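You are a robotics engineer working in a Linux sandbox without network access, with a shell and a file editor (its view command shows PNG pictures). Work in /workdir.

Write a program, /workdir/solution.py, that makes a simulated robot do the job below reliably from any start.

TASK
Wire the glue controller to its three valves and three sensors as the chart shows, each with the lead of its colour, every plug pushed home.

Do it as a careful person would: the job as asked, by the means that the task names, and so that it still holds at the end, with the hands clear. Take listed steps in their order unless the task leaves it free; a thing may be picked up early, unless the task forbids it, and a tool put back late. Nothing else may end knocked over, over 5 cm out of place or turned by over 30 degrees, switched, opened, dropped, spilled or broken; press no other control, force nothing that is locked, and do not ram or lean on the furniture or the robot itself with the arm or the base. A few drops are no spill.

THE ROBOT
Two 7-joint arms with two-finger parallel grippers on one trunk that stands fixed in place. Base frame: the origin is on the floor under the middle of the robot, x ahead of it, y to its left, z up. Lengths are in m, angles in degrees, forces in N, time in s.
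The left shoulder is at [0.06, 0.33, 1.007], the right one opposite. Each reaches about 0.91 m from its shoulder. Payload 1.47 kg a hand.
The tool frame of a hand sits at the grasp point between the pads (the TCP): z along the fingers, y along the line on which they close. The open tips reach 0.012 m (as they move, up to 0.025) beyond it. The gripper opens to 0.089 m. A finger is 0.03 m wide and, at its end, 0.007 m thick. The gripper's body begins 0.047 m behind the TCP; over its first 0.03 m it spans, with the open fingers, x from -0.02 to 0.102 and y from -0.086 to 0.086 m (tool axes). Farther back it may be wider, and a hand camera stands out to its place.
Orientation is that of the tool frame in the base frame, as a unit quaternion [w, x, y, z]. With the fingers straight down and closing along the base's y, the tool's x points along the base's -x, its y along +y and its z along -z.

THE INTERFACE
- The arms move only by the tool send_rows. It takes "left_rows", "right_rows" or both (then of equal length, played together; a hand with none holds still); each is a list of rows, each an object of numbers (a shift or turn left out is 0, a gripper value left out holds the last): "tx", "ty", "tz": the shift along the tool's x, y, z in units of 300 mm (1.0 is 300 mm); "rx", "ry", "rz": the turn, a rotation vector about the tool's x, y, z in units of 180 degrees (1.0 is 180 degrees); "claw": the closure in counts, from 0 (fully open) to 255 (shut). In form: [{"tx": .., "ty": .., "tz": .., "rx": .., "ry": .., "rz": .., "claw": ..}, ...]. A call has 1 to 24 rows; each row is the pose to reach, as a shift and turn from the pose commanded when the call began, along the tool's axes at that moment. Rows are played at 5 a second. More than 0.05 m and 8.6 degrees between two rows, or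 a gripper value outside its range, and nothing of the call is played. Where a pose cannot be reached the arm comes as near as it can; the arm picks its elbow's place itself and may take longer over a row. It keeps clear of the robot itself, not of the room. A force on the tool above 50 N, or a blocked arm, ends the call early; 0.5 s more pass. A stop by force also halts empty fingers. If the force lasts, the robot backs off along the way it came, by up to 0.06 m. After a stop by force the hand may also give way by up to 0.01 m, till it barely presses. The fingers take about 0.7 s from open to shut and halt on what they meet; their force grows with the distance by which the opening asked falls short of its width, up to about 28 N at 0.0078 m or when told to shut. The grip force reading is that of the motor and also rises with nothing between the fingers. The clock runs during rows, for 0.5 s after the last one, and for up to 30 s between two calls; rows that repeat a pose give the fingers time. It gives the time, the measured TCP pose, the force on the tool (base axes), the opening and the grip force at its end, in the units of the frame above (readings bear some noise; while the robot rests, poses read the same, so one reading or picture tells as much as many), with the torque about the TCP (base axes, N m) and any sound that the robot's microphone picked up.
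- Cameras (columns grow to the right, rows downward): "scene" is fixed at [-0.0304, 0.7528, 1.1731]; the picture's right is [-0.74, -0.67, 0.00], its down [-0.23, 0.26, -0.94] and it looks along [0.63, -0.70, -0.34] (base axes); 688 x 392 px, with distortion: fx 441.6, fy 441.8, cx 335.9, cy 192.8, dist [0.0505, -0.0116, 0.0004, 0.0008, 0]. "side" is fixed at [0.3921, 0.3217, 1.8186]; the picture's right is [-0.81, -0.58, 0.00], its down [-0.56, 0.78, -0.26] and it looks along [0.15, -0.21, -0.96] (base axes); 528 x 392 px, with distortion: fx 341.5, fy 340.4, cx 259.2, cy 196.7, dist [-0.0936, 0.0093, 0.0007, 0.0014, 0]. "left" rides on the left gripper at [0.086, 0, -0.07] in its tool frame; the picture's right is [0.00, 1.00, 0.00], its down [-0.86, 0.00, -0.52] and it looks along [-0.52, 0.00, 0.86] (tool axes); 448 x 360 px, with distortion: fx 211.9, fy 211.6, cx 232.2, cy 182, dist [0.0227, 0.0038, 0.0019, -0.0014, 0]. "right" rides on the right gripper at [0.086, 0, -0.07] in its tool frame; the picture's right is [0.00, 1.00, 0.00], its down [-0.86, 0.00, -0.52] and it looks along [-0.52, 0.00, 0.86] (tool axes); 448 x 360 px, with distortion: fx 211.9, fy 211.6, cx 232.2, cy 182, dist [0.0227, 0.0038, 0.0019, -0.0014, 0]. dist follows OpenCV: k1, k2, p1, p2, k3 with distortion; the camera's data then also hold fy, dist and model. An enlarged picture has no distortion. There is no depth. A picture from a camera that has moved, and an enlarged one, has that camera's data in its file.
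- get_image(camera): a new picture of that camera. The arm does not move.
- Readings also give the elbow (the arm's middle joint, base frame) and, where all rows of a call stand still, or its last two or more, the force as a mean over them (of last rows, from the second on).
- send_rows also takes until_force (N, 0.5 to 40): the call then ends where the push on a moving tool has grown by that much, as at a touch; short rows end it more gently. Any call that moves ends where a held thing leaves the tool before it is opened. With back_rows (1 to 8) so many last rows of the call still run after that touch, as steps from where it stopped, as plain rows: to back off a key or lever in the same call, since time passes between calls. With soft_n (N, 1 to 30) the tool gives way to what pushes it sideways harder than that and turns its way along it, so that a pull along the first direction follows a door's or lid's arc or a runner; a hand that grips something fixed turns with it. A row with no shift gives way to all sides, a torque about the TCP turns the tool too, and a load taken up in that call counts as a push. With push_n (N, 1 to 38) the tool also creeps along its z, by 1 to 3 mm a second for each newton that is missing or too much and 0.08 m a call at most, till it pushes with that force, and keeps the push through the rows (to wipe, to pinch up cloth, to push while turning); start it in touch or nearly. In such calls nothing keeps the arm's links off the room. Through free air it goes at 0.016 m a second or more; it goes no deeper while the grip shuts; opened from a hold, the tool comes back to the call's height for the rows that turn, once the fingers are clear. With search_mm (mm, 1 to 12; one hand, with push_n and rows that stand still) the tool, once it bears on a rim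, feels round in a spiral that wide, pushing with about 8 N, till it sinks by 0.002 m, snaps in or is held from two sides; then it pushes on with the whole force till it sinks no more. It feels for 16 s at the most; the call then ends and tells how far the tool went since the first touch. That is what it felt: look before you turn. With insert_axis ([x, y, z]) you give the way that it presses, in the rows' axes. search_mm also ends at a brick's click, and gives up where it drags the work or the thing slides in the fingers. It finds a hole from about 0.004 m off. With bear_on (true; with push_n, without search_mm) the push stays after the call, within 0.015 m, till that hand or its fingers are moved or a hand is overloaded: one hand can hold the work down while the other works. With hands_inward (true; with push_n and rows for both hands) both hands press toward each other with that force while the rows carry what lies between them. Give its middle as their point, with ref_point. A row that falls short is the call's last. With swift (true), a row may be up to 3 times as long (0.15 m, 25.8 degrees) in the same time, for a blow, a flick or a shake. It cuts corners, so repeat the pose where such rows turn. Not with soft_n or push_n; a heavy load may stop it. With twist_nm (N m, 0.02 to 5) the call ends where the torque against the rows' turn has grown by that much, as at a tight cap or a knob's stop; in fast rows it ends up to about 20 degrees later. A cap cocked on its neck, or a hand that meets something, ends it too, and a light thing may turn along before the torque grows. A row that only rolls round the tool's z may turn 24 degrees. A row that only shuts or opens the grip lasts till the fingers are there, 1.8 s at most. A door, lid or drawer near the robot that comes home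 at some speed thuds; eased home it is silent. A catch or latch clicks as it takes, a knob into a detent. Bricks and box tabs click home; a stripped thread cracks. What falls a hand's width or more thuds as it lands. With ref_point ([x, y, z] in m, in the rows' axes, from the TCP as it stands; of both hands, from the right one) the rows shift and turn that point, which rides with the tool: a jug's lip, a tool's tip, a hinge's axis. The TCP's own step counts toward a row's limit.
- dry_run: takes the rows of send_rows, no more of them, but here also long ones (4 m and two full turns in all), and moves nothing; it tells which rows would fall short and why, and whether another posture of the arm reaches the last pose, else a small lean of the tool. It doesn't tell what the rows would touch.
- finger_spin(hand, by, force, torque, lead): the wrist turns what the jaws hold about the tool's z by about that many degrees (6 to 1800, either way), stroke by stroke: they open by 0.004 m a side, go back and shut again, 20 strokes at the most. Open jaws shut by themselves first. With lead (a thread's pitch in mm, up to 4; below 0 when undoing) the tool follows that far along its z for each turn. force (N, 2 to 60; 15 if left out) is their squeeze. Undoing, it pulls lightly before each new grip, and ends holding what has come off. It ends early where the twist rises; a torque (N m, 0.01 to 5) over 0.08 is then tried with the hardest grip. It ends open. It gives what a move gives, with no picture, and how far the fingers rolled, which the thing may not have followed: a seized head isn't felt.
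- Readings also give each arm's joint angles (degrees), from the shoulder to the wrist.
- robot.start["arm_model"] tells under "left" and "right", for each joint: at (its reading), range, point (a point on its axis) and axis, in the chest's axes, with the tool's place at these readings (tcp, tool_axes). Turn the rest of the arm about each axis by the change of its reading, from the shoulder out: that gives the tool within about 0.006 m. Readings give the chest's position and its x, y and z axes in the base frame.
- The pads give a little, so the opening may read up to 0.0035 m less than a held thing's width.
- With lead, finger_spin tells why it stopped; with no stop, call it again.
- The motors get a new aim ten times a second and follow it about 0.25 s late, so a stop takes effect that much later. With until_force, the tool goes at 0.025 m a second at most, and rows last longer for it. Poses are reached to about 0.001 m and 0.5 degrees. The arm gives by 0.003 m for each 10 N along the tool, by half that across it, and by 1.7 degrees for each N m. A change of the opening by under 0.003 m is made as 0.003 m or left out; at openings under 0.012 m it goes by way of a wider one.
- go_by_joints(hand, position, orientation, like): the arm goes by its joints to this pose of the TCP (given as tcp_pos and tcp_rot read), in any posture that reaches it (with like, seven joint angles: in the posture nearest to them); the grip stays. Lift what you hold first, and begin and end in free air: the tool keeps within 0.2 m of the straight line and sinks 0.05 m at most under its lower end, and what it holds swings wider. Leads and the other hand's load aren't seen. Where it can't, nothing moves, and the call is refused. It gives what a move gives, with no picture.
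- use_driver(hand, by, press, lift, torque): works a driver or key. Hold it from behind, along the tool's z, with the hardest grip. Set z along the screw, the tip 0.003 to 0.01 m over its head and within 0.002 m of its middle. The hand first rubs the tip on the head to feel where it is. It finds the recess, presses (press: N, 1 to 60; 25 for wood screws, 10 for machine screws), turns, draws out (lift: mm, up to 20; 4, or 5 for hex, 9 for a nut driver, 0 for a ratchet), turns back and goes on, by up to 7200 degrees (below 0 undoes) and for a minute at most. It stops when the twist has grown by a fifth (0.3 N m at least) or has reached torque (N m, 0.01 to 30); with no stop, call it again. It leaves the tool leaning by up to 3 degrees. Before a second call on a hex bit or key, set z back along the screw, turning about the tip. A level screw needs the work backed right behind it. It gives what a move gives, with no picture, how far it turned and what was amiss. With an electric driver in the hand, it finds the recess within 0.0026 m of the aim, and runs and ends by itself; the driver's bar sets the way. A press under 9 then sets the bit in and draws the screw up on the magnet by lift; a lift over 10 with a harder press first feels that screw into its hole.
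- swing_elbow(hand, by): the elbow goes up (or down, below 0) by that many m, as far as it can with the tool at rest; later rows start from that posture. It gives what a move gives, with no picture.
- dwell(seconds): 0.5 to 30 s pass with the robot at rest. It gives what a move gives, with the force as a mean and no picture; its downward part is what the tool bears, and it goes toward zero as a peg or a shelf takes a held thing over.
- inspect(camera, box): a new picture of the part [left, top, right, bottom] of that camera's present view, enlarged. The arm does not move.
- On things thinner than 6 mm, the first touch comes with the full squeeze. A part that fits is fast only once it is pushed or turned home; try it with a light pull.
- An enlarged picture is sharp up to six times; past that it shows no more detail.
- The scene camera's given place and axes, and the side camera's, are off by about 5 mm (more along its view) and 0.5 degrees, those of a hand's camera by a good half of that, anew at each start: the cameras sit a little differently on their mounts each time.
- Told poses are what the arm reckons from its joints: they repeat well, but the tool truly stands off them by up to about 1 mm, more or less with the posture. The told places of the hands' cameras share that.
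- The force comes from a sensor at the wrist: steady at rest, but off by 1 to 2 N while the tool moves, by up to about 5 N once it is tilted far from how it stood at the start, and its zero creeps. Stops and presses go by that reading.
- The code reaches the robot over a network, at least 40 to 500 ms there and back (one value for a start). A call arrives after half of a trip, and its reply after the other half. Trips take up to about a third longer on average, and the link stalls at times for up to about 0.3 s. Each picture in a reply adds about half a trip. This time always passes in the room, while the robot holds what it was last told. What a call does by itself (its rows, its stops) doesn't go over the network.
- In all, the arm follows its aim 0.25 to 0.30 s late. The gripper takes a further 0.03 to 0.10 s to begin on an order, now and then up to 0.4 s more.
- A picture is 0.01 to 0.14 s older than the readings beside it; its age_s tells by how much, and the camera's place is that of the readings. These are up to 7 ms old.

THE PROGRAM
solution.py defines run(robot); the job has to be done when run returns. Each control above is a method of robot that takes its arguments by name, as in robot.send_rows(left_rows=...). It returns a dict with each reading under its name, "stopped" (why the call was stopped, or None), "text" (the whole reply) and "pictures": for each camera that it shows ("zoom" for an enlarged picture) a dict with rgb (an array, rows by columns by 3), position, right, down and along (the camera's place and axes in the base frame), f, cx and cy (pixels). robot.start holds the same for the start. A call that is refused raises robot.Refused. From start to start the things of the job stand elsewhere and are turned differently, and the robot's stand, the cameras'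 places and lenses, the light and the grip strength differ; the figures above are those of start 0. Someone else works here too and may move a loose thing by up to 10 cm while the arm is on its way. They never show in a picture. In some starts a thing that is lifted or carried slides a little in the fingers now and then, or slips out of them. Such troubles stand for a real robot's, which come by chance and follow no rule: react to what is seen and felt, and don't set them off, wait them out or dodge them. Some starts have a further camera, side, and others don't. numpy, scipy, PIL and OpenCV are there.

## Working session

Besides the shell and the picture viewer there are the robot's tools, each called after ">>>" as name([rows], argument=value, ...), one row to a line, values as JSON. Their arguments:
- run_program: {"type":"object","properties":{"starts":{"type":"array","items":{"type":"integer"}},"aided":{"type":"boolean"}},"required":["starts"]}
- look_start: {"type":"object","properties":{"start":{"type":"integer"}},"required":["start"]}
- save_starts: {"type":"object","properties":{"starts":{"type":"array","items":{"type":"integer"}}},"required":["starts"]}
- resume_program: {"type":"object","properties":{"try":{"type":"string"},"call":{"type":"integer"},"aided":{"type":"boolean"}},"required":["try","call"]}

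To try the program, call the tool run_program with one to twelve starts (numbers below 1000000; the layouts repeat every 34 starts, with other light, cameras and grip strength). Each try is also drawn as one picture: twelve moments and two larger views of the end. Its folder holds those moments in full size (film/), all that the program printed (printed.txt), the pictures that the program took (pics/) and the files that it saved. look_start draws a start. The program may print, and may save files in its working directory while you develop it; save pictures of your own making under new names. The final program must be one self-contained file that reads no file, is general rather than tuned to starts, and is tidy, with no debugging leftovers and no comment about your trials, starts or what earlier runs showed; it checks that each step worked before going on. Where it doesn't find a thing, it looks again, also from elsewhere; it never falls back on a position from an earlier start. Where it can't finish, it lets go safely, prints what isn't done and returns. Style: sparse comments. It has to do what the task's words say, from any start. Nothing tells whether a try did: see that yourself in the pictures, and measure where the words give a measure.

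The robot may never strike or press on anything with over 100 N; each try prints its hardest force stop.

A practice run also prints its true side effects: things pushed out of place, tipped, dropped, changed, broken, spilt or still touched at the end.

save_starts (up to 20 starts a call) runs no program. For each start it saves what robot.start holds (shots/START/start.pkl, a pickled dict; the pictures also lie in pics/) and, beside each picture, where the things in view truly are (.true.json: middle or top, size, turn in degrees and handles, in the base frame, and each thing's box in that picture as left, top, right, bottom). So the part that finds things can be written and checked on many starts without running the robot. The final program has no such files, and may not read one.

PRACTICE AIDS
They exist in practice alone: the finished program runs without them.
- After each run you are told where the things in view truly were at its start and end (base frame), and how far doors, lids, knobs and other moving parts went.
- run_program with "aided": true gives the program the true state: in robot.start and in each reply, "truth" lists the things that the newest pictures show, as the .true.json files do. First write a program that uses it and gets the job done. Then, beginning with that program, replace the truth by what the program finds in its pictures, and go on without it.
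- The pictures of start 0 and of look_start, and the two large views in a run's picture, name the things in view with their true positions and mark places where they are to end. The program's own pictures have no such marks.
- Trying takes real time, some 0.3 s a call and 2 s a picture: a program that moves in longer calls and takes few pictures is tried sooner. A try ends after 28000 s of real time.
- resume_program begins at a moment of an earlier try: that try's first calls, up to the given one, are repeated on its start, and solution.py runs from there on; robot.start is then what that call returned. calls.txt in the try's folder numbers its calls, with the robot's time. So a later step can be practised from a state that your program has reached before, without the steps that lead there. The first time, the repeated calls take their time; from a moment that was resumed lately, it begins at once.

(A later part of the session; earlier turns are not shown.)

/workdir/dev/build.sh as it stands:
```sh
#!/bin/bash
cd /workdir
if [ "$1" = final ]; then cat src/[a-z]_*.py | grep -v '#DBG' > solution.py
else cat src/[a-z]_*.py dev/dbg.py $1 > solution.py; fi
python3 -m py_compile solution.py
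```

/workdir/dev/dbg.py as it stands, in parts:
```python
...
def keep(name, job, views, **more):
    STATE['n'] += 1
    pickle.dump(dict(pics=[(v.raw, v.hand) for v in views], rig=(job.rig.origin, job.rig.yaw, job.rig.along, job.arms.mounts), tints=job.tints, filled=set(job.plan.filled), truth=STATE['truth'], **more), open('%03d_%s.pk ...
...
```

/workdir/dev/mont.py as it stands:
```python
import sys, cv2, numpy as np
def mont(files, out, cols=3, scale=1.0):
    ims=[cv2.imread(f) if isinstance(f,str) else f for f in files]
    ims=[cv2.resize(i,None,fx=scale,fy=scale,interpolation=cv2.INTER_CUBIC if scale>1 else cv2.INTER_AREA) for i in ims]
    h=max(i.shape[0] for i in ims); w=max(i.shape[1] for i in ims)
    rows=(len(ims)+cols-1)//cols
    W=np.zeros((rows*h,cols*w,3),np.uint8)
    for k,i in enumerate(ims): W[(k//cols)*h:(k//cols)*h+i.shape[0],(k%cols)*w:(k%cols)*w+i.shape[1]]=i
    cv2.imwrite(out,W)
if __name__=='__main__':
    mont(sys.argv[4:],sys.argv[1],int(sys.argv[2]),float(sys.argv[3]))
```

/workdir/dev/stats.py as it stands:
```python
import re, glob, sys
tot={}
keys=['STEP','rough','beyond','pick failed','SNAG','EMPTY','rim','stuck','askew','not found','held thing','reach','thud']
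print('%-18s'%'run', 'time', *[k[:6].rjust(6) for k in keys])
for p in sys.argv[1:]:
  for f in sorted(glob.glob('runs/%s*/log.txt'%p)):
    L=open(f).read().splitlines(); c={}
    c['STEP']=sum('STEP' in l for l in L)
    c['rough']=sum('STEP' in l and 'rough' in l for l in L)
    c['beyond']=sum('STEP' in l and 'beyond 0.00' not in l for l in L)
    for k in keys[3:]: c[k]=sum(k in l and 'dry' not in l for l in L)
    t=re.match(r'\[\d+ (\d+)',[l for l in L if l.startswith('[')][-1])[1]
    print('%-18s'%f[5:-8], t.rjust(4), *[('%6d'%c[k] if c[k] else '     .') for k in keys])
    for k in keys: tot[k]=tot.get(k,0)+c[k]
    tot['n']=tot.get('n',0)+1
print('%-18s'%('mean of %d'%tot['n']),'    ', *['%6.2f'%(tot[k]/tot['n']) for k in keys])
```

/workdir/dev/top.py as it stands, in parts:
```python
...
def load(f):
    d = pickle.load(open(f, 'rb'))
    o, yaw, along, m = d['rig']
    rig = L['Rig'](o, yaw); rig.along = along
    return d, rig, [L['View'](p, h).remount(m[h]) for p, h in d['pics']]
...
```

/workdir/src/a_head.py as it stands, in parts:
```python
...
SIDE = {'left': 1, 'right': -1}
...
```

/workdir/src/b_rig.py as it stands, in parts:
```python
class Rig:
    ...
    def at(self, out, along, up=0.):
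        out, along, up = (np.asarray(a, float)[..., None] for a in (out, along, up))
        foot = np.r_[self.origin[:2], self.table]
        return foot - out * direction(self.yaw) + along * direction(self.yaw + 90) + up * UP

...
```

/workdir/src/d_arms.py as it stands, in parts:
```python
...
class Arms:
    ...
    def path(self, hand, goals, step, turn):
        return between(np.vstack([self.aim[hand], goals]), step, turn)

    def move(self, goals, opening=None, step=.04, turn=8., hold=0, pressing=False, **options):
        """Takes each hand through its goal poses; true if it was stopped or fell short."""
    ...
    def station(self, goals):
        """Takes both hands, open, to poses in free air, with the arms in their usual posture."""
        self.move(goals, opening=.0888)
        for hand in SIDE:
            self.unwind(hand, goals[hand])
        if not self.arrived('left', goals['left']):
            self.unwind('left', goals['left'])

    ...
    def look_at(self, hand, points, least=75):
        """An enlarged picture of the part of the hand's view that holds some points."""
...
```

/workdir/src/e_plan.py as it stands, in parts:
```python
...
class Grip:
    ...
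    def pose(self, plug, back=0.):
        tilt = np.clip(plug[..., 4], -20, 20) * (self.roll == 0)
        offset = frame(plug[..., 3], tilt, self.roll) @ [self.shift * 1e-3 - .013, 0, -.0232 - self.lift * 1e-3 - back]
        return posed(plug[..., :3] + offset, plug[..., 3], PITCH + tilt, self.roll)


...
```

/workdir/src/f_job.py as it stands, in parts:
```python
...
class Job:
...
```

>>> run_program(starts=[38,40,56,34,72,74,60,76], aided=true)

```text
start 38: the program ran to its end; ended at 1325 s after 629 calls; force stops 0; side effects: none; picture: runs/027_start38/film.png
truly, at the start (base frame, m): red lead middle [0.58, -0.324, 0.743]; red plug middle [0.52, -0.212, 0.748], turned -72.0 degrees; red plug middle [0.568, -0.197, 0.748], turned -68.0 degrees; yellow lead middle [0.469, 0.325, 0.743]; yellow plug middle [0.404, 0.217, 0.748], turned 88.0 degrees; yellow plug middle [0.452, 0.2, 0.748], turned -110.0 degrees; blue lead middle [0.577, -0.083, 0.743]; blue plug middle [0.553, 0.041, 0.748], turned -90.0 degrees; blue plug middle [0.603, 0.04, 0.748], turned -87.0 degrees; white lead middle [0.477, -0.273, 0.743]; white plug middle [0.411, -0.165, 0.748], turned -65.0 degrees; white plug middle [0.458, -0.148, 0.748], turned -69.0 degrees; green lead middle [0.5, 0.355, 0.745]; green plug middle [0.51, 0.227, 0.748], turned -40.0 degrees; green plug middle [0.558, 0.244, 0.748], turned -40.0 degrees; black lead middle [0.44, 0.138, 0.743]
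truly, at the end (base frame, m): red lead middle [0.525, 0.257, 0.774]; red plug middle [0.615, 0.125, 0.792], turned -76.0 degrees; red plug middle [0.615, 0.39, 0.792], turned -127.0 degrees; yellow lead middle [0.534, 0.196, 0.774]; yellow plug middle [0.615, 0.083, 0.793], turned 27.0 degrees; yellow plug middle [0.615, 0.31, 0.792], turned 23.0 degrees; blue lead middle [0.504, 0.129, 0.765]; blue plug middle [0.615, 0.23, 0.792], turned -66.0 degrees; blue plug middle [0.615, 0.041, 0.792], turned 116.0 degrees; white lead middle [0.506, -0.116, 0.769]; white plug middle [0.615, -0.19, 0.792], turned -146.0 degrees; white plug middle [0.615, -0.043, 0.792], turned -153.0 degrees; green lead middle [0.549, -0.138, 0.773]; green plug middle [0.615, -0.27, 0.792], turned 83.0 degrees; green plug middle [0.615, -0.001, 0.792], turned 78.0 degrees; black lead middle [0.543, -0.201, 0.773]
All twelve plugs are home.

start 40: the program ran to its end; ended at 1291 s after 597 calls; force stops 0; side effects: none; picture: runs/027_start40/film.png
truly, at the start (base frame, m): red lead middle [0.593, -0.351, 0.743]; red plug middle [0.594, -0.225, 0.748], turned -101.0 degrees; red plug middle [0.643, -0.235, 0.748], turned -95.0 degrees; yellow lead middle [0.393, 0.321, 0.73]; yellow plug middle [0.432, 0.204, 0.748], turned -157.0 degrees; yellow plug middle [0.459, 0.222, 0.748], turned -146.0 degrees; blue lead middle [0.649, -0.1, 0.743]; blue plug middle [0.59, -0.001, 0.748], turned -60.0 degrees; blue plug middle [0.63, 0.028, 0.748], turned -49.0 degrees; white lead middle [0.523, -0.411, 0.744]; white plug middle [0.448, -0.314, 0.748], turned -3.0 degrees; white plug middle [0.468, -0.297, 0.748], turned -24.0 degrees; green lead middle [0.515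, 0.288, 0.743]; green plug middle [0.549, 0.166, 0.748], turned -54.0 degrees; green plug middle [0.593, 0.189, 0.748], turned -67.0 degrees; black lead middle [0.463, 0.048, 0.743]
truly, at the end (base frame, m): red lead middle [0.575, 0.207, 0.775]; red plug middle [0.665, 0.075, 0.792], turned 97.0 degrees; red plug middle [0.665, 0.34, 0.793], turned 153.0 degrees; yellow lead middle [0.583, 0.149, 0.77]; yellow plug middle [0.665, 0.033, 0.793], turned -90.0 degrees; yellow plug middle [0.665, 0.26, 0.792], turned -90.0 degrees; blue lead middle [0.568, 0.091, 0.776]; blue plug middle [0.665, 0.18, 0.793], turned -166.0 degrees; blue plug middle [0.665, -0.009, 0.792], turned 89.0 degrees; white lead middle [0.563, -0.169, 0.767]; white plug middle [0.665, -0.24, 0.792], turned 97.0 degrees; white plug middle [0.665, -0.093, 0.793], turned -175.0 degrees; green lead middle [0.581, -0.195, 0.777]; green plug middle [0.665, -0.051, 0.793], turned -11.0 degrees; green plug middle [0.665, -0.32, 0.792], turned 90.0 degrees; black lead middle [0.57, -0.265, 0.769]
All twelve plugs are home.

start 56: the program ran to its end; ended at 1087 s after 600 calls; force stops 0; side effects: none; picture: runs/027_start56/film.png
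truly, at the start (base frame, m): red lead middle [0.475, -0.483, 0.745]; red plug middle [0.522, -0.366, 0.748], turned -159.0 degrees; red plug middle [0.568, -0.395, 0.748], turned -180.0 degrees; yellow lead middle [0.423, 0.22, 0.743]; yellow plug middle [0.383, 0.1, 0.748], turned -103.0 degrees; yellow plug middle [0.433, 0.094, 0.748], turned -100.0 degrees; blue lead middle [0.58, -0.288, 0.743]; blue plug middle [0.51, -0.183, 0.748], turned -66.0 degrees; blue plug middle [0.556, -0.164, 0.748], turned -64.0 degrees; white lead middle [0.469, -0.47, 0.745]; white plug middle [0.421, -0.351, 0.748], turned -11.0 degrees; white plug middle [0.475, -0.344, 0.748], turned 99.0 degrees; green lead middle [0.581, 0.205, 0.743]; green plug middle [0.499, 0.112, 0.748], turned -122.0 degrees; green plug middle [0.54, 0.083, 0.748], turned -125.0 degrees; black lead middle [0.43, -0.077, 0.743]
truly, at the end (base frame, m): red lead middle [0.525, 0.104, 0.773]; red plug middle [0.615, -0.025, 0.793], turned 146.0 degrees; red plug middle [0.615, 0.24, 0.792], turned -76.0 degrees; yellow lead middle [0.506, 0.055, 0.775]; yellow plug middle [0.615, -0.067, 0.793], turned -15.0 degrees; yellow plug middle [0.615, 0.16, 0.793], turned -13.0 degrees; blue lead middle [0.521, -0.017, 0.767]; blue plug middle [0.615, -0.109, 0.792], turned -176.0 degrees; blue plug middle [0.615, 0.08, 0.793], turned 124.0 degrees; white lead middle [0.506, -0.273, 0.774]; white plug middle [0.615, -0.193, 0.792], turned -58.0 degrees; white plug middle [0.615, -0.34, 0.792], turned 90.0 degrees; green lead middle [0.541, -0.286, 0.785]; green plug middle [0.615, -0.42, 0.793], turned -1.0 degrees; green plug middle [0.615, -0.151, 0.793], turned -2.0 degrees; black lead middle [0.516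, -0.366, 0.767]
All twelve plugs are home.

start 34: the program ran to its end; ended at 1068 s after 614 calls; force stops 0; side effects: none; picture: runs/027_start34/film.png
truly, at the start (base frame, m): red lead middle [0.649, -0.342, 0.743]; red plug middle [0.602, -0.226, 0.748], turned -74.0 degrees; red plug middle [0.651, -0.214, 0.748], turned -70.0 degrees; yellow lead middle [0.448, 0.471, 0.743]; yellow plug middle [0.473, 0.347, 0.748], turned -73.0 degrees; yellow plug middle [0.519, 0.367, 0.748], turned -70.0 degrees; blue lead middle [0.506, 0.07, 0.744]; blue plug middle [0.531, 0.191, 0.748], turned -85.0 degrees; blue plug middle [0.581, 0.175, 0.748], turned -114.0 degrees; white lead middle [0.467, -0.234, 0.743]; white plug middle [0.441, -0.11, 0.748], turned -84.0 degrees; white plug middle [0.491, -0.11, 0.748], turned -89.0 degrees; green lead middle [0.506, 0.385, 0.744]; green plug middle [0.551, 0.266, 0.748], turned -109.0 degrees; green plug middle [0.593, 0.293, 0.748], turned -138.0 degrees; black lead middle [0.479, 0.084, 0.744]
truly, at the end (base frame, m): red lead middle [0.588, 0.302, 0.776]; red plug middle [0.665, 0.175, 0.793], turned 166.0 degrees; red plug middle [0.665, 0.44, 0.792], turned -131.0 degrees; yellow lead middle [0.565, 0.255, 0.779]; yellow plug middle [0.665, 0.36, 0.793], turned -151.0 degrees; yellow plug middle [0.665, 0.133, 0.792], turned -99.0 degrees; blue lead middle [0.57, 0.185, 0.773]; blue plug middle [0.665, 0.28, 0.792], turned 87.0 degrees; blue plug middle [0.665, 0.091, 0.792], turned 28.0 degrees; white lead middle [0.563, -0.066, 0.772]; white plug middle [0.665, 0.007, 0.792], turned 141.0 degrees; white plug middle [0.665, -0.14, 0.792], turned 154.0 degrees; green lead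 middle [0.567, -0.08, 0.771]; green plug middle [0.665, -0.22, 0.792], turned -90.0 degrees; green plug middle [0.665, 0.049, 0.792], turned -9.0 degrees; black lead middle [0.575, -0.171, 0.769]
All twelve plugs are home.

start 72: the program ran to its end; ended at 1341 s after 656 calls; force stops 0; side effects: none; picture: runs/027_start72/film.png
truly, at the start (base frame, m): red lead middle [0.58, -0.324, 0.743]; red plug middle [0.52, -0.212, 0.748], turned -72.0 degrees; red plug middle [0.568, -0.197, 0.748], turned -68.0 degrees; yellow lead middle [0.469, 0.325, 0.743]; yellow plug middle [0.404, 0.217, 0.748], turned 88.0 degrees; yellow plug middle [0.452, 0.2, 0.748], turned -110.0 degrees; blue lead middle [0.577, -0.083, 0.743]; blue plug middle [0.553, 0.041, 0.748], turned -90.0 degrees; blue plug middle [0.603, 0.04, 0.748], turned -87.0 degrees; white lead middle [0.477, -0.273, 0.743]; white plug middle [0.411, -0.165, 0.748], turned -65.0 degrees; white plug middle [0.458, -0.148, 0.748], turned -69.0 degrees; green lead middle [0.501, 0.354, 0.745]; green plug middle [0.51, 0.227, 0.748], turned -40.0 degrees; green plug middle [0.558, 0.243, 0.748], turned -40.0 degrees; black lead middle [0.44, 0.138, 0.743]
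truly, at the end (base frame, m): red lead middle [0.518, 0.255, 0.772]; red plug middle [0.615, 0.125, 0.793], turned 145.0 degrees; red plug middle [0.615, 0.39, 0.793], turned -153.0 degrees; yellow lead middle [0.517, 0.199, 0.778]; yellow plug middle [0.615, 0.31, 0.793], turned 36.0 degrees; yellow plug middle [0.615, 0.083, 0.793], turned 14.0 degrees; blue lead middle [0.503, 0.138, 0.766]; blue plug middle [0.615, 0.23, 0.792], turned -154.0 degrees; blue plug middle [0.615, 0.041, 0.793], turned -148.0 degrees; white lead middle [0.508, -0.115, 0.766]; white plug middle [0.615, -0.19, 0.792], turned -66.0 degrees; white plug middle [0.615, -0.043, 0.792], turned 108.0 degrees; green lead middle [0.547, -0.138, 0.772]; green plug middle [0.615, -0.27, 0.792], turned 177.0 degrees; green plug middle [0.615, -0.001, 0.792], turned -60.0 degrees; black lead middle [0.545, -0.2, 0.769]
All twelve plugs are home.

start 74: the program ran to its end; ended at 1104 s after 607 calls; force stops 0; side effects: none; picture: runs/027_start74/film.png
truly, at the start (base frame, m): red lead middle [0.593, -0.351, 0.743]; red plug middle [0.594, -0.225, 0.748], turned -101.0 degrees; red plug middle [0.643, -0.234, 0.748], turned -95.0 degrees; yellow lead middle [0.393, 0.321, 0.73]; yellow plug middle [0.432, 0.204, 0.748], turned -157.0 degrees; yellow plug middle [0.459, 0.222, 0.748], turned -146.0 degrees; blue lead middle [0.649, -0.1, 0.743]; blue plug middle [0.59, -0.001, 0.748], turned -60.0 degrees; blue plug middle [0.63, 0.029, 0.748], turned -49.0 degrees; white lead middle [0.523, -0.411, 0.744]; white plug middle [0.449, -0.314, 0.748], turned -3.0 degrees; white plug middle [0.468, -0.297, 0.748], turned -24.0 degrees; green lead middle [0.515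, 0.288, 0.743]; green plug middle [0.549, 0.166, 0.748], turned -54.0 degrees; green plug middle [0.593, 0.189, 0.748], turned -67.0 degrees; black lead middle [0.463, 0.048, 0.743]
truly, at the end (base frame, m): red lead middle [0.574, 0.207, 0.775]; red plug middle [0.665, 0.075, 0.793], turned -175.0 degrees; red plug middle [0.665, 0.34, 0.792], turned -178.0 degrees; yellow lead middle [0.582, 0.149, 0.771]; yellow plug middle [0.665, 0.033, 0.792], turned -90.0 degrees; yellow plug middle [0.665, 0.26, 0.792], turned -90.0 degrees; blue lead middle [0.568, 0.091, 0.777]; blue plug middle [0.665, 0.18, 0.792], turned -90.0 degrees; blue plug middle [0.665, -0.009, 0.792], turned 89.0 degrees; white lead middle [0.562, -0.168, 0.767]; white plug middle [0.665, -0.24, 0.792], turned 43.0 degrees; white plug middle [0.665, -0.093, 0.793], turned 151.0 degrees; green lead middle [0.573, -0.198, 0.775]; green plug middle [0.665, -0.051, 0.792], turned 66.0 degrees; green plug middle [0.665, -0.32, 0.792], turned 90.0 degrees; black lead middle [0.571, -0.264, 0.773]
All twelve plugs are home.

start 60: the program ran to its end; ended at 1162 s after 602 calls; force stops 0; side effects: none; picture: runs/027_start60/film.png
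truly, at the start (base frame, m): red lead middle [0.469, -0.471, 0.743]; red plug middle [0.482, -0.345, 0.748], turned -106.0 degrees; red plug middle [0.53, -0.36, 0.748], turned -102.0 degrees; yellow lead middle [0.354, 0.259, 0.743]; yellow plug middle [0.353, 0.132, 0.748], turned -85.0 degrees; yellow plug middle [0.402, 0.142, 0.748], turned -83.0 degrees; blue lead middle [0.431, -0.178, 0.743]; blue plug middle [0.446, -0.049, 0.748], turned -126.0 degrees; blue plug middle [0.49, -0.072, 0.748], turned -116.0 degrees; white lead middle [0.302, -0.4, 0.741]; white plug middle [0.359, -0.287, 0.748], turned -91.0 degrees; white plug middle [0.398, -0.318, 0.748], turned -63.0 degrees; green lead middle [0.554, 0.253, 0.743]; green plug middle [0.498, 0.149, 0.748], turned -114.0 degrees; green plug middle [0.541, 0.123, 0.748], turned -129.0 degrees; black lead middle [0.3, -0.078, 0.741]
truly, at the end (base frame, m): red lead middle [0.486, 0.106, 0.769]; red plug middle [0.565, -0.025, 0.792], turned -151.0 degrees; red plug middle [0.565, 0.24, 0.792], turned 54.0 degrees; yellow lead middle [0.464, 0.051, 0.777]; yellow plug middle [0.565, 0.16, 0.792], turned -90.0 degrees; yellow plug middle [0.565, -0.067, 0.792], turned -56.0 degrees; blue lead middle [0.459, -0.016, 0.774]; blue plug middle [0.565, -0.109, 0.792], turned -91.0 degrees; blue plug middle [0.565, 0.08, 0.792], turned 171.0 degrees; white lead middle [0.464, -0.273, 0.769]; white plug middle [0.565, -0.193, 0.792], turned -177.0 degrees; white plug middle [0.565, -0.34, 0.793], turned -142.0 degrees; green lead middle [0.467, -0.298, 0.774]; green plug middle [0.565, -0.42, 0.793], turned -55.0 degrees; green plug middle [0.565, -0.151, 0.792], turned 56.0 degrees; black lead middle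 [0.478, -0.368, 0.774]
All twelve plugs are home.

start 76: the program ran to its end; ended at 1053 s after 574 calls; force stops 0; side effects: none; picture: runs/027_start76/film.png
truly, at the start (base frame, m): red lead middle [0.577, -0.321, 0.743]; red plug middle [0.56, -0.195, 0.748], turned -92.0 degrees; red plug middle [0.61, -0.199, 0.748], turned -89.0 degrees; yellow lead middle [0.539, 0.464, 0.743]; yellow plug middle [0.461, 0.365, 0.748], turned -122.0 degrees; yellow plug middle [0.506, 0.342, 0.748], turned -120.0 degrees; blue lead middle [0.575, 0.02, 0.743]; blue plug middle [0.56, 0.146, 0.748], turned -94.0 degrees; blue plug middle [0.61, 0.141, 0.748], turned -91.0 degrees; white lead middle [0.471, -0.312, 0.743]; white plug middle [0.438, -0.19, 0.748], turned -81.0 degrees; white plug middle [0.488, -0.186, 0.748], turned -85.0 degrees; green lead middle [0.64, 0.401, 0.743]; green plug middle [0.587, 0.291, 0.748], turned -109.0 degrees; green plug middle [0.635, 0.275, 0.748], turned -109.0 degrees; black lead middle [0.398, 0.016, 0.74]
truly, at the end (base frame, m): red lead middle [0.571, 0.306, 0.772]; red plug middle [0.665, 0.175, 0.792], turned 166.0 degrees; red plug middle [0.665, 0.44, 0.793], turned -159.0 degrees; yellow lead middle [0.569, 0.247, 0.776]; yellow plug middle [0.665, 0.36, 0.792], turned 22.0 degrees; yellow plug middle [0.665, 0.133, 0.792], turned -14.0 degrees; blue lead middle [0.552, 0.187, 0.768]; blue plug middle [0.665, 0.28, 0.793], turned -153.0 degrees; blue plug middle [0.665, 0.091, 0.792], turned -149.0 degrees; white lead middle [0.622, -0.08, 0.772]; white plug middle [0.665, -0.14, 0.792], turned 135.0 degrees; white plug middle [0.665, 0.007, 0.792], turned -145.0 degrees; green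 lead middle [0.574, -0.085, 0.775]; green plug middle [0.665, 0.049, 0.793], turned 27.0 degrees; green plug middle [0.665, -0.22, 0.792], turned 49.0 degrees; black lead middle [0.589, -0.167, 0.767]
All twelve plugs are home.
```

```bash
cd /workdir; python3 dev/stats.py 027; head -12 runs/027_start56/log.txt | cut -c1-200; head -8 runs/027_start34/log.txt | cut -c1-200; python3 - <<'EOF'
import cv2, numpy as np
a=cv2.imread('start0/pics/000_scene.png'); b=cv2.imread('runs/027_start34/pics/'+sorted(__import__('os').listdir('runs/027_start34/pics'))[9])
print(sorted(__import__('os').listdir('runs/027_start34/pics'))[:30])
import glob
F=sorted(glob.glob('runs/027_start34/pics/*zoom.png'))[:4]
ims=[cv2.resize(cv2.imread(f),(672,540)) for f in F]
cv2.imwrite('/tmp/a.png', np.vstack([np.hstack(ims[:2]),np.hstack(ims[2:])]))
EOF
```

```text
run                time   STEP  rough beyond pick f   SNAG  EMPTY    rim  stuck  askew not fo held t  reach   thud
027_start34        1067     16      4      4      .      .      .      .      .      .      .      .      .      .
027_start38        1323     16      2      1      .      .      .      .      .      1      1      .      .      .
027_start40        1289     14      2      1      .      .      .      .      .      .      .      .      .      .
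027_start56        1086     14      1      .      .      .      .      .      .      .      .      .      .      .
027_start60        1160     14      2      1      .      .      .      .      .      .      .      .      .      .
027_start72        1339     17      2      1      .      .      .      1      .      1      .      .      .      .
027_start74        1103     15      2      1      .      .      .      .      .      .      .      .      .      .
027_start76        1052     14      2      1      .      .      .      .      .      .      .      .      .      .
mean of 8                15.00   2.12   1.25   0.00   0.00   0.00   0.12   0.00   0.25   0.12   0.00   0.00   0.00
[1 2]    mv l [0.44, 0.22, 1.0, 0.0, 45.0, 0.0] err [-32.0, -112.5, 57.1, -112.6, -28.1, -0.1] F [-0.1, -0.7, 0.2] w 0.0887 [23, -14, 0, 118, 18, 76, -94]  
[1 2]    mv r [0.44, -0.28, 1.0, 0.0, 45.0, 0.0] err [22.4, -63.6, 36.0, 116.8, -29.2, 0.2] F [0.3, -0.5, -0.1] w 0.0887 [-140, -93, 41, 103, 78, 154, 175]  
[2 4]    mv l [0.44, 0.22, 1.0, -112.602, 16.934, -0.099] err  F [0.1, -0.2, -0.1] w 0.0887 [17, -12, -9, 125, 15, 72, -110]  
[3 8]    unwound left [11.0, -40.7, 5.8, 164.4, -33.3, 14.9, 46.0] [0.0004 0.0002 0.0004 0.     0.134  0.    ] None
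[4 9]    mv r [0.44, -0.28, 1.0, 116.784, 15.839, 0.159] err [19.7, -54.9, 33.6, 0.0, 0.0, -0.1] F [0.1, -0.2, 0.0] w 0.0887 [-140, -95, 40, 104, 78, 155, 175]  
[5 13]    unwound right [11.1, -44.8, -6.8, 167.8, -33.5, 14.0, 33.7] [-0.0002  0.0001 -0.0003  0.2556 -0.0776  0.0183] None
[10 18]    mv l [0.46, 0.03, 0.908, 0.0, 30.0, -30.0] err  F [0.0, -0.3, 0.5] w 0.0887 [-44, -15, 88, 140, 97, 9, -35]  
[10 18]    mv r [0.46, -0.29, 0.908, 0.0, 30.0, 30.0] err  F [-0.3, -0.3, 0.4] w 0.0887 [53, -39, -65, 164, -12, 9, 6]  
[13 22]    mv l [0.46, 0.2, 0.908, 0.0, 30.0, 30.0] err  F [0.3, -0.2, 0.1] w 0.0887 [-49, -61, 84, 147, 36, 35, -1]  
[13 22]    mv r [0.46, -0.46, 0.908, 0.0, 30.0, -30.0] err  F [0.0, 0.1, 0.3] w 0.0887 [-9, -18, -10, 156, -83, 16, 48]  
[16 25]    mv l [0.47, 0.14, 0.908, -70.0, 30.0, 0.0] err  F [0.2, 0.0, 0.2] w 0.0887 [-9, -8, 27, 142, 49, 37, -90]  
[16 25]    mv r [0.47, -0.4, 0.908, 70.0, 30.0, 0.0] err  F [-0.2, -0.1, 0.0] w 0.0887 [66, -51, -82, 136, -26, 53, -68]  
[1 3]    mv l [0.44, 0.22, 1.0, 0.0, 45.0, 0.0] err [22.5, 111.7, 36.8, -118.3, -29.6, -0.1] F [0.1, 0.1, 0.0] w 0.0887 [-139, -94, 40, 103, 78, 155, 175]  
[1 3]    mv r [0.44, -0.28, 1.0, 0.0, 45.0, 0.0] err [-40.9, 104.1, 65.2, 112.6, -28.1, -0.1] F [0.1, -0.5, 0.4] w 0.0887 [41, -22, -22, 122, 9, 79, -94]  
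[2 4]    mv l [0.44, 0.22, 1.0, -118.339, 15.354, -0.063] err [22.3, 109.3, 36.0, 0.0, 0.1, 0.1] F [0.4, -0.1, 0.4] w 0.0887 [-139, -95, 40, 104, 79, 156, 175]  
[3 7]    unwound left [10.7, -40.9, 6.2, 164.6, -32.7, 15.0, 45.8] [-0.0007  0.0001 -0.0004  0.1058  0.0282 -0.0439] None
[4 9]    mv r [0.44, -0.28, 1.0, 112.579, 16.903, -0.058] err  F [0.6, -0.5, 0.2] w 0.0887 [36, -16, -34, 125, 8, 74, -112]  
[5 12]    unwound right [10.9, -44.7, -6.7, 167.7, -34.2, 13.9, 34.4] [ 0.0003 -0.0002 -0.0004 -0.0439  0.0283 -0.1058] None
[10 17]    mv l [0.512, 0.23, 0.908, 0.0, 30.0, -30.0] err  F [0.0, -0.2, 0.1] w 0.0887 [78, -28, -74, 155, -4, 0, 9]  
[10 17]    mv r [0.512, -0.09, 0.908, 0.0, 30.0, 30.0] err  F [2.9, -0.2, 1.9] w 0.0887 [115, -13, -88, 149, 8, -8, 23]  
['000_left.json', '000_left.png', '000_right.json', '000_right.png', '000_scene.json', '000_scene.png', '000_side.json', '000_side.png', '008_zoom.json', '008_zoom.png', '009_zoom.json', '009_zoom.png', '010_zoom.json', '010_zoom.png', '011_zoom.json', '011_zoom.png', '013_left.json', '013_left.png', '014_right.json', '014_right.png', '017_left.json', '017_left.png', '018_right.json', '018_right.png', '020_left.json', '020_left.png', '021_right.json', '021_right.png', '024_zoom.json', '024_zoom.png']
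```

View /tmp/a.png

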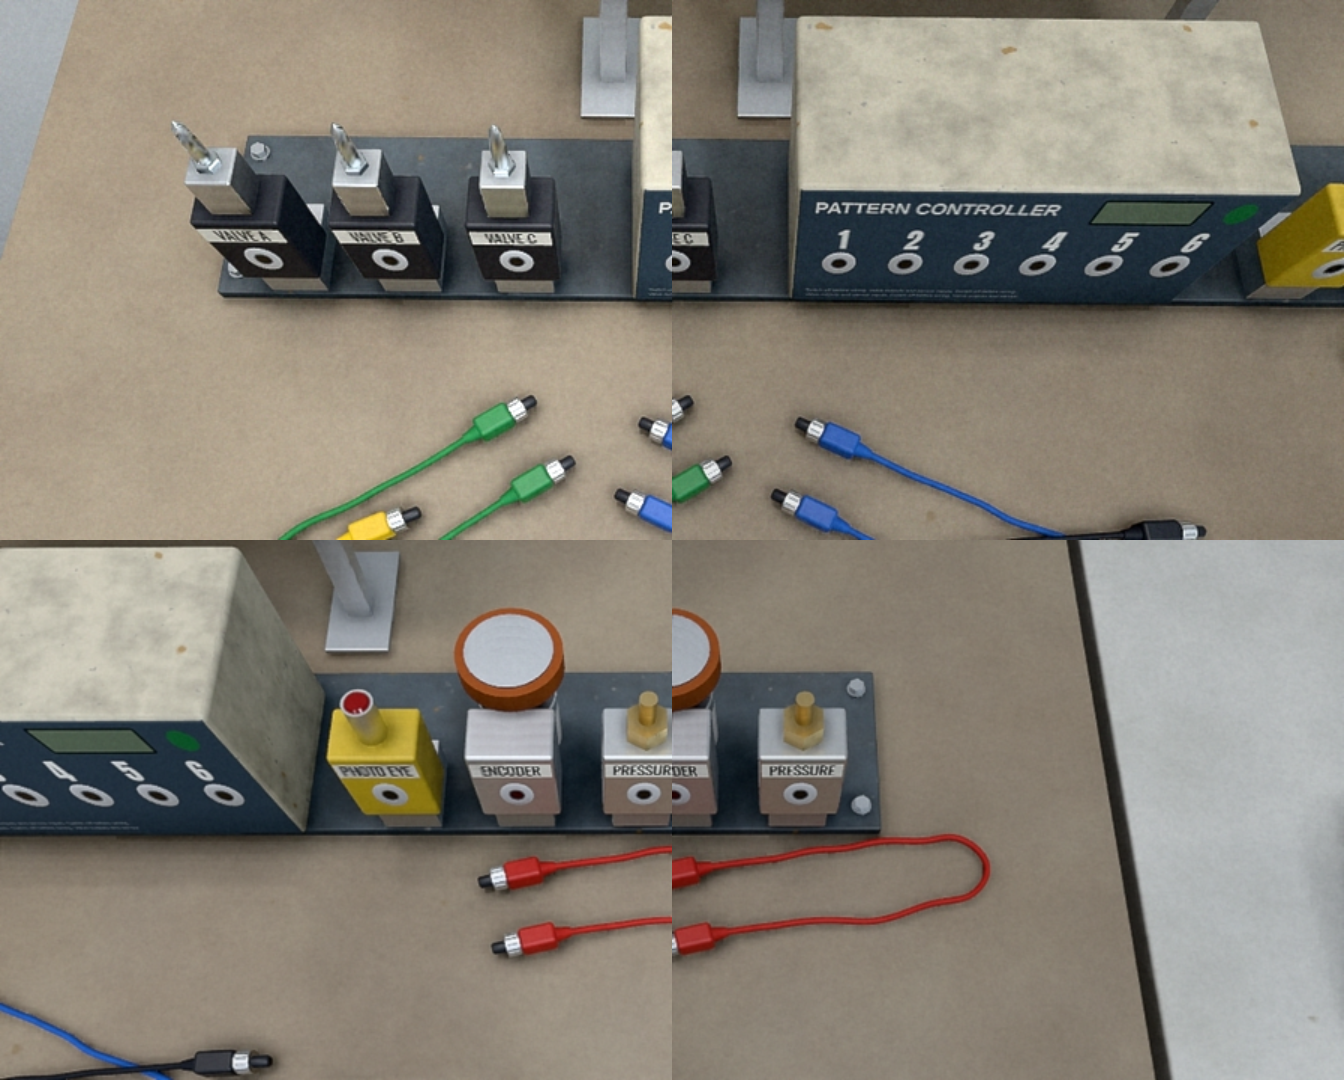

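View /workdir/runs/027_start76/film.png

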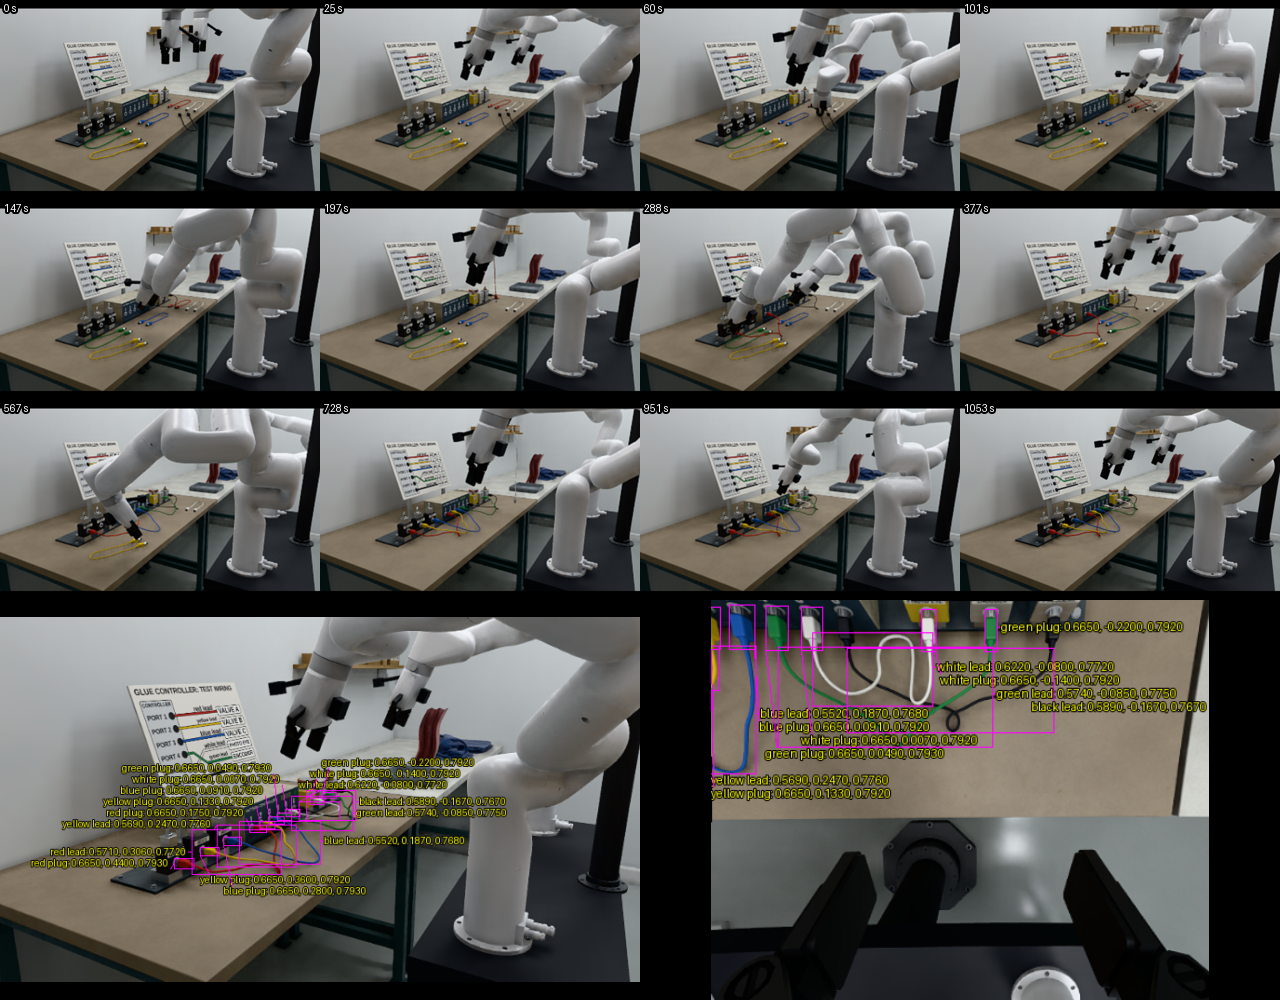

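```bash
cd /workdir; mkdir -p old/v7; cp src/*.py old/v7/; cat > /tmp/extra.py <<'EOF'
def _wire(self):
    arms, rig = self.arms, self.rig
    arms.station({hand: rig.pose(.245, side * .26, .3, 0, 22) for hand, side in SIDE.items()})
    views = []
    for out, along, up in ((.2, .2, .3), (.2, .26, .36)):
        arms.move({hand: rig.pose(out, side * along, up, -side * 20, 80) for hand, side in SIDE.items()})
        corners = rig.at([[-.12], [-.2]], [-.22, .22], [[.1], [.42]]).reshape(-1, 3)
        views += [arms.look_at(hand, corners) for hand in SIDE]
    keep('chart', self, views)
Job.wire = _wire
EOF
dev/build.sh /tmp/extra.py
```

```text
(no output)
```

>>> run_program(starts=[0,1,31], aided=true)

```text
start 0: the program ran to its end; ended at 26 s after 23 calls; force stops 0; side effects: none; picture: runs/028_start0/film.png
truly, at the start (base frame, m): red lead middle [0.649, -0.342, 0.743]; red plug middle [0.602, -0.226, 0.748], turned -74.0 degrees; red plug middle [0.651, -0.214, 0.748], turned -70.0 degrees; yellow lead middle [0.448, 0.471, 0.743]; yellow plug middle [0.473, 0.347, 0.748], turned -73.0 degrees; yellow plug middle [0.519, 0.367, 0.748], turned -70.0 degrees; blue lead middle [0.506, 0.07, 0.744]; blue plug middle [0.531, 0.191, 0.748], turned -85.0 degrees; blue plug middle [0.581, 0.175, 0.748], turned -114.0 degrees; white lead middle [0.467, -0.234, 0.743]; white plug middle [0.441, -0.11, 0.748], turned -84.0 degrees; white plug middle [0.491, -0.11, 0.748], turned -89.0 degrees; green lead middle [0.506, 0.385, 0.744]; green plug middle [0.551, 0.266, 0.748], turned -109.0 degrees; green plug middle [0.593, 0.293, 0.748], turned -138.0 degrees; black lead middle [0.479, 0.084, 0.744]
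truly, at the end (base frame, m): red lead middle [0.649, -0.342, 0.743]; red plug middle [0.602, -0.226, 0.748], turned -74.0 degrees; red plug middle [0.651, -0.214, 0.748], turned -70.0 degrees; yellow lead middle [0.448, 0.471, 0.743]; yellow plug middle [0.473, 0.347, 0.748], turned -73.0 degrees; yellow plug middle [0.519, 0.367, 0.748], turned -70.0 degrees; blue lead middle [0.506, 0.07, 0.744]; blue plug middle [0.531, 0.191, 0.748], turned -85.0 degrees; blue plug middle [0.581, 0.175, 0.748], turned -114.0 degrees; white lead middle [0.467, -0.234, 0.743]; white plug middle [0.441, -0.11, 0.748], turned -84.0 degrees; white plug middle [0.491, -0.11, 0.748], turned -89.0 degrees; green lead middle [0.506, 0.385, 0.744]; green plug middle [0.551, 0.266, 0.748], turned -109.0 degrees; green plug middle [0.593, 0.293, 0.748], turned -138.0 degrees; black lead middle [0.479, 0.084, 0.744]
Not plugged: valve A, valve B, valve C, port 1, port 2, port 3, port 4, port 5, port 6, photo eye, encoder, pressure

start 1: the program ran to its end; ended at 37 s after 23 calls; force stops 0; side effects: none; picture: runs/028_start1/film.png
truly, at the start (base frame, m): red lead middle [0.528, -0.344, 0.743]; red plug middle [0.455, -0.241, 0.748], turned -64.0 degrees; red plug middle [0.501, -0.22, 0.748], turned -61.0 degrees; yellow lead middle [0.377, 0.334, 0.743]; yellow plug middle [0.35, 0.21, 0.748], turned -96.0 degrees; yellow plug middle [0.4, 0.21, 0.748], turned -94.0 degrees; blue lead middle [0.544, -0.108, 0.743]; blue plug middle [0.496, 0.007, 0.748], turned -76.0 degrees; blue plug middle [0.545, 0.02, 0.748], turned -73.0 degrees; white lead middle [0.374, -0.4, 0.743]; white plug middle [0.359, -0.275, 0.748], turned -89.0 degrees; white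 plug middle [0.408, -0.279, 0.748], turned -93.0 degrees; green lead middle [0.551, 0.336, 0.743]; green plug middle [0.493, 0.234, 0.748], turned -116.0 degrees; green plug middle [0.535, 0.207, 0.748], turned -126.0 degrees; black lead middle [0.4, -0.068, 0.743]
truly, at the end (base frame, m): red lead middle [0.528, -0.344, 0.743]; red plug middle [0.455, -0.241, 0.748], turned -64.0 degrees; red plug middle [0.501, -0.22, 0.748], turned -61.0 degrees; yellow lead middle [0.377, 0.334, 0.743]; yellow plug middle [0.35, 0.21, 0.748], turned -96.0 degrees; yellow plug middle [0.4, 0.21, 0.748], turned -94.0 degrees; blue lead middle [0.544, -0.108, 0.743]; blue plug middle [0.496, 0.007, 0.748], turned -76.0 degrees; blue plug middle [0.545, 0.02, 0.748], turned -73.0 degrees; white lead middle [0.374, -0.4, 0.743]; white plug middle [0.359, -0.275, 0.748], turned -89.0 degrees; white plug middle [0.408, -0.279, 0.748], turned -93.0 degrees; green lead middle [0.551, 0.336, 0.743]; green plug middle [0.493, 0.234, 0.748], turned -116.0 degrees; green plug middle [0.535, 0.207, 0.748], turned -126.0 degrees; black lead middle [0.4, -0.068, 0.743]
Not plugged: valve A, valve B, valve C, port 1, port 2, port 3, port 4, port 5, port 6, photo eye, encoder, pressure

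start 31: the program ran to its end; ended at 39 s after 24 calls; force stops 0; side effects: none; picture: runs/028_start31/film.png
truly, at the start (base frame, m): red lead middle [0.685, -0.468, 0.743]; red plug middle [0.637, -0.351, 0.748], turned 101.0 degrees; red plug middle [0.687, -0.34, 0.748], turned -76.0 degrees; yellow lead middle [0.523, 0.241, 0.744]; yellow plug middle [0.51, 0.113, 0.748], turned 151.0 degrees; yellow plug middle [0.531, 0.124, 0.748], turned -96.0 degrees; blue lead middle [0.647, -0.242, 0.743]; blue plug middle [0.653, -0.117, 0.748], turned -105.0 degrees; blue plug middle [0.702, -0.127, 0.748], turned -105.0 degrees; white lead middle [0.557, -0.426, 0.743]; white plug middle [0.537, -0.301, 0.748], turned -86.0 degrees; white plug middle [0.587, -0.303, 0.748], turned -92.0 degrees; green lead middle [0.593, 0.195, 0.743]; green plug middle [0.646, 0.079, 0.748], turned -54.0 degrees; green plug middle [0.684, 0.11, 0.748], turned -49.0 degrees; black lead middle [0.513, -0.037, 0.743]
truly, at the end (base frame, m): red lead middle [0.685, -0.468, 0.743]; red plug middle [0.637, -0.351, 0.748], turned 101.0 degrees; red plug middle [0.687, -0.34, 0.748], turned -76.0 degrees; yellow lead middle [0.523, 0.241, 0.744]; yellow plug middle [0.51, 0.113, 0.748], turned 151.0 degrees; yellow plug middle [0.531, 0.124, 0.748], turned -96.0 degrees; blue lead middle [0.647, -0.242, 0.743]; blue plug middle [0.653, -0.117, 0.748], turned -105.0 degrees; blue plug middle [0.702, -0.127, 0.748], turned -105.0 degrees; white lead middle [0.557, -0.426, 0.743]; white plug middle [0.537, -0.301, 0.748], turned -86.0 degrees; white plug middle [0.587, -0.303, 0.748], turned -92.0 degrees; green lead middle [0.593, 0.195, 0.743]; green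 plug middle [0.646, 0.079, 0.748], turned -54.0 degrees; green plug middle [0.684, 0.11, 0.748], turned -49.0 degrees; black lead middle [0.513, -0.037, 0.743]
Not plugged: valve A, valve B, valve C, port 1, port 2, port 3, port 4, port 5, port 6, photo eye, encoder, pressure
```

```bash
cd /workdir; cat > /tmp/t.py <<'EOF'
import sys, glob, os; sys.path.insert(0,'/workdir/dev')
from top import load, L
from mont import mont
import numpy as np, cv2
imgs=[]
for f in sorted(glob.glob('runs/028*/*_chart.pkl')):
    d,rig,views=load(f)
    for v in views: imgs.append(cv2.resize(np.uint8(v.rgb[...,::-1]),(448,360)))
mont(imgs,'/tmp/a.png',4)
EOF
python3 /tmp/t.py; grep -a ' mv ' runs/028_start31/log.txt | tail -4 | cut -c1-200;  grep -a ' mv ' runs/028_start1/log.txt | tail -4 | cut -c1-200
```

```text
[19 35]    mv l [0.531, 0.069, 1.041, -19.788, 80.0, 0.0] err  F [-0.6, 0.0, 0.9] w 0.0887 [13, -13, 18, 140, -159, 28, 167]  
[19 35]    mv r [0.532, -0.331, 1.041, 20.212, 80.0, 0.0] err  F [-0.5, 0.8, 0.4] w 0.0887 [69, -45, -81, 163, -21, -38, -33]  
[22 38]    mv l [0.53, 0.129, 1.101, -19.788, 80.0, 0.0] err  F [-0.3, -0.2, 0.6] w 0.0887 [28, -22, -5, 138, -168, 17, 167]  
[22 38]    mv r [0.532, -0.391, 1.101, 20.212, 80.0, 0.0] err  F [0.1, 0.6, 0.1] w 0.0887 [54, -55, -71, 157, -26, -17, -30]  
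[18 33]    mv l [0.383, 0.17, 1.038, -20.1, 80.0, 0.0] err [-5.6, 7.5, -0.4, 2.4, -7.2, -0.3] F [0.8, -0.7, -1.1] w 0.0887 [35, -63, -20, 173, -121, 14, 107]  
[18 33]    mv r [0.382, -0.23, 1.038, 19.9, 80.0, 0.0] err [-11.5, -15.8, 0.9, -5.5, -16.2, 0.3] F [-0.4, -0.8, 1.0] w 0.0887 [52, -104, -46, 181, -90, 54, 49]  
[21 36]    mv l [0.383, 0.23, 1.098, -20.1, 80.0, 0.0] err  F [0.9, -0.5, -0.6] w 0.0887 [28, -70, -32, 169, -130, 2, 99]  
[21 36]    mv r [0.382, -0.29, 1.098, 19.9, 80.0, 0.0] err  F [-0.9, -1.1, 1.0] w 0.0887 [32, -100, -63, 179, -92, 23, 30]  
```

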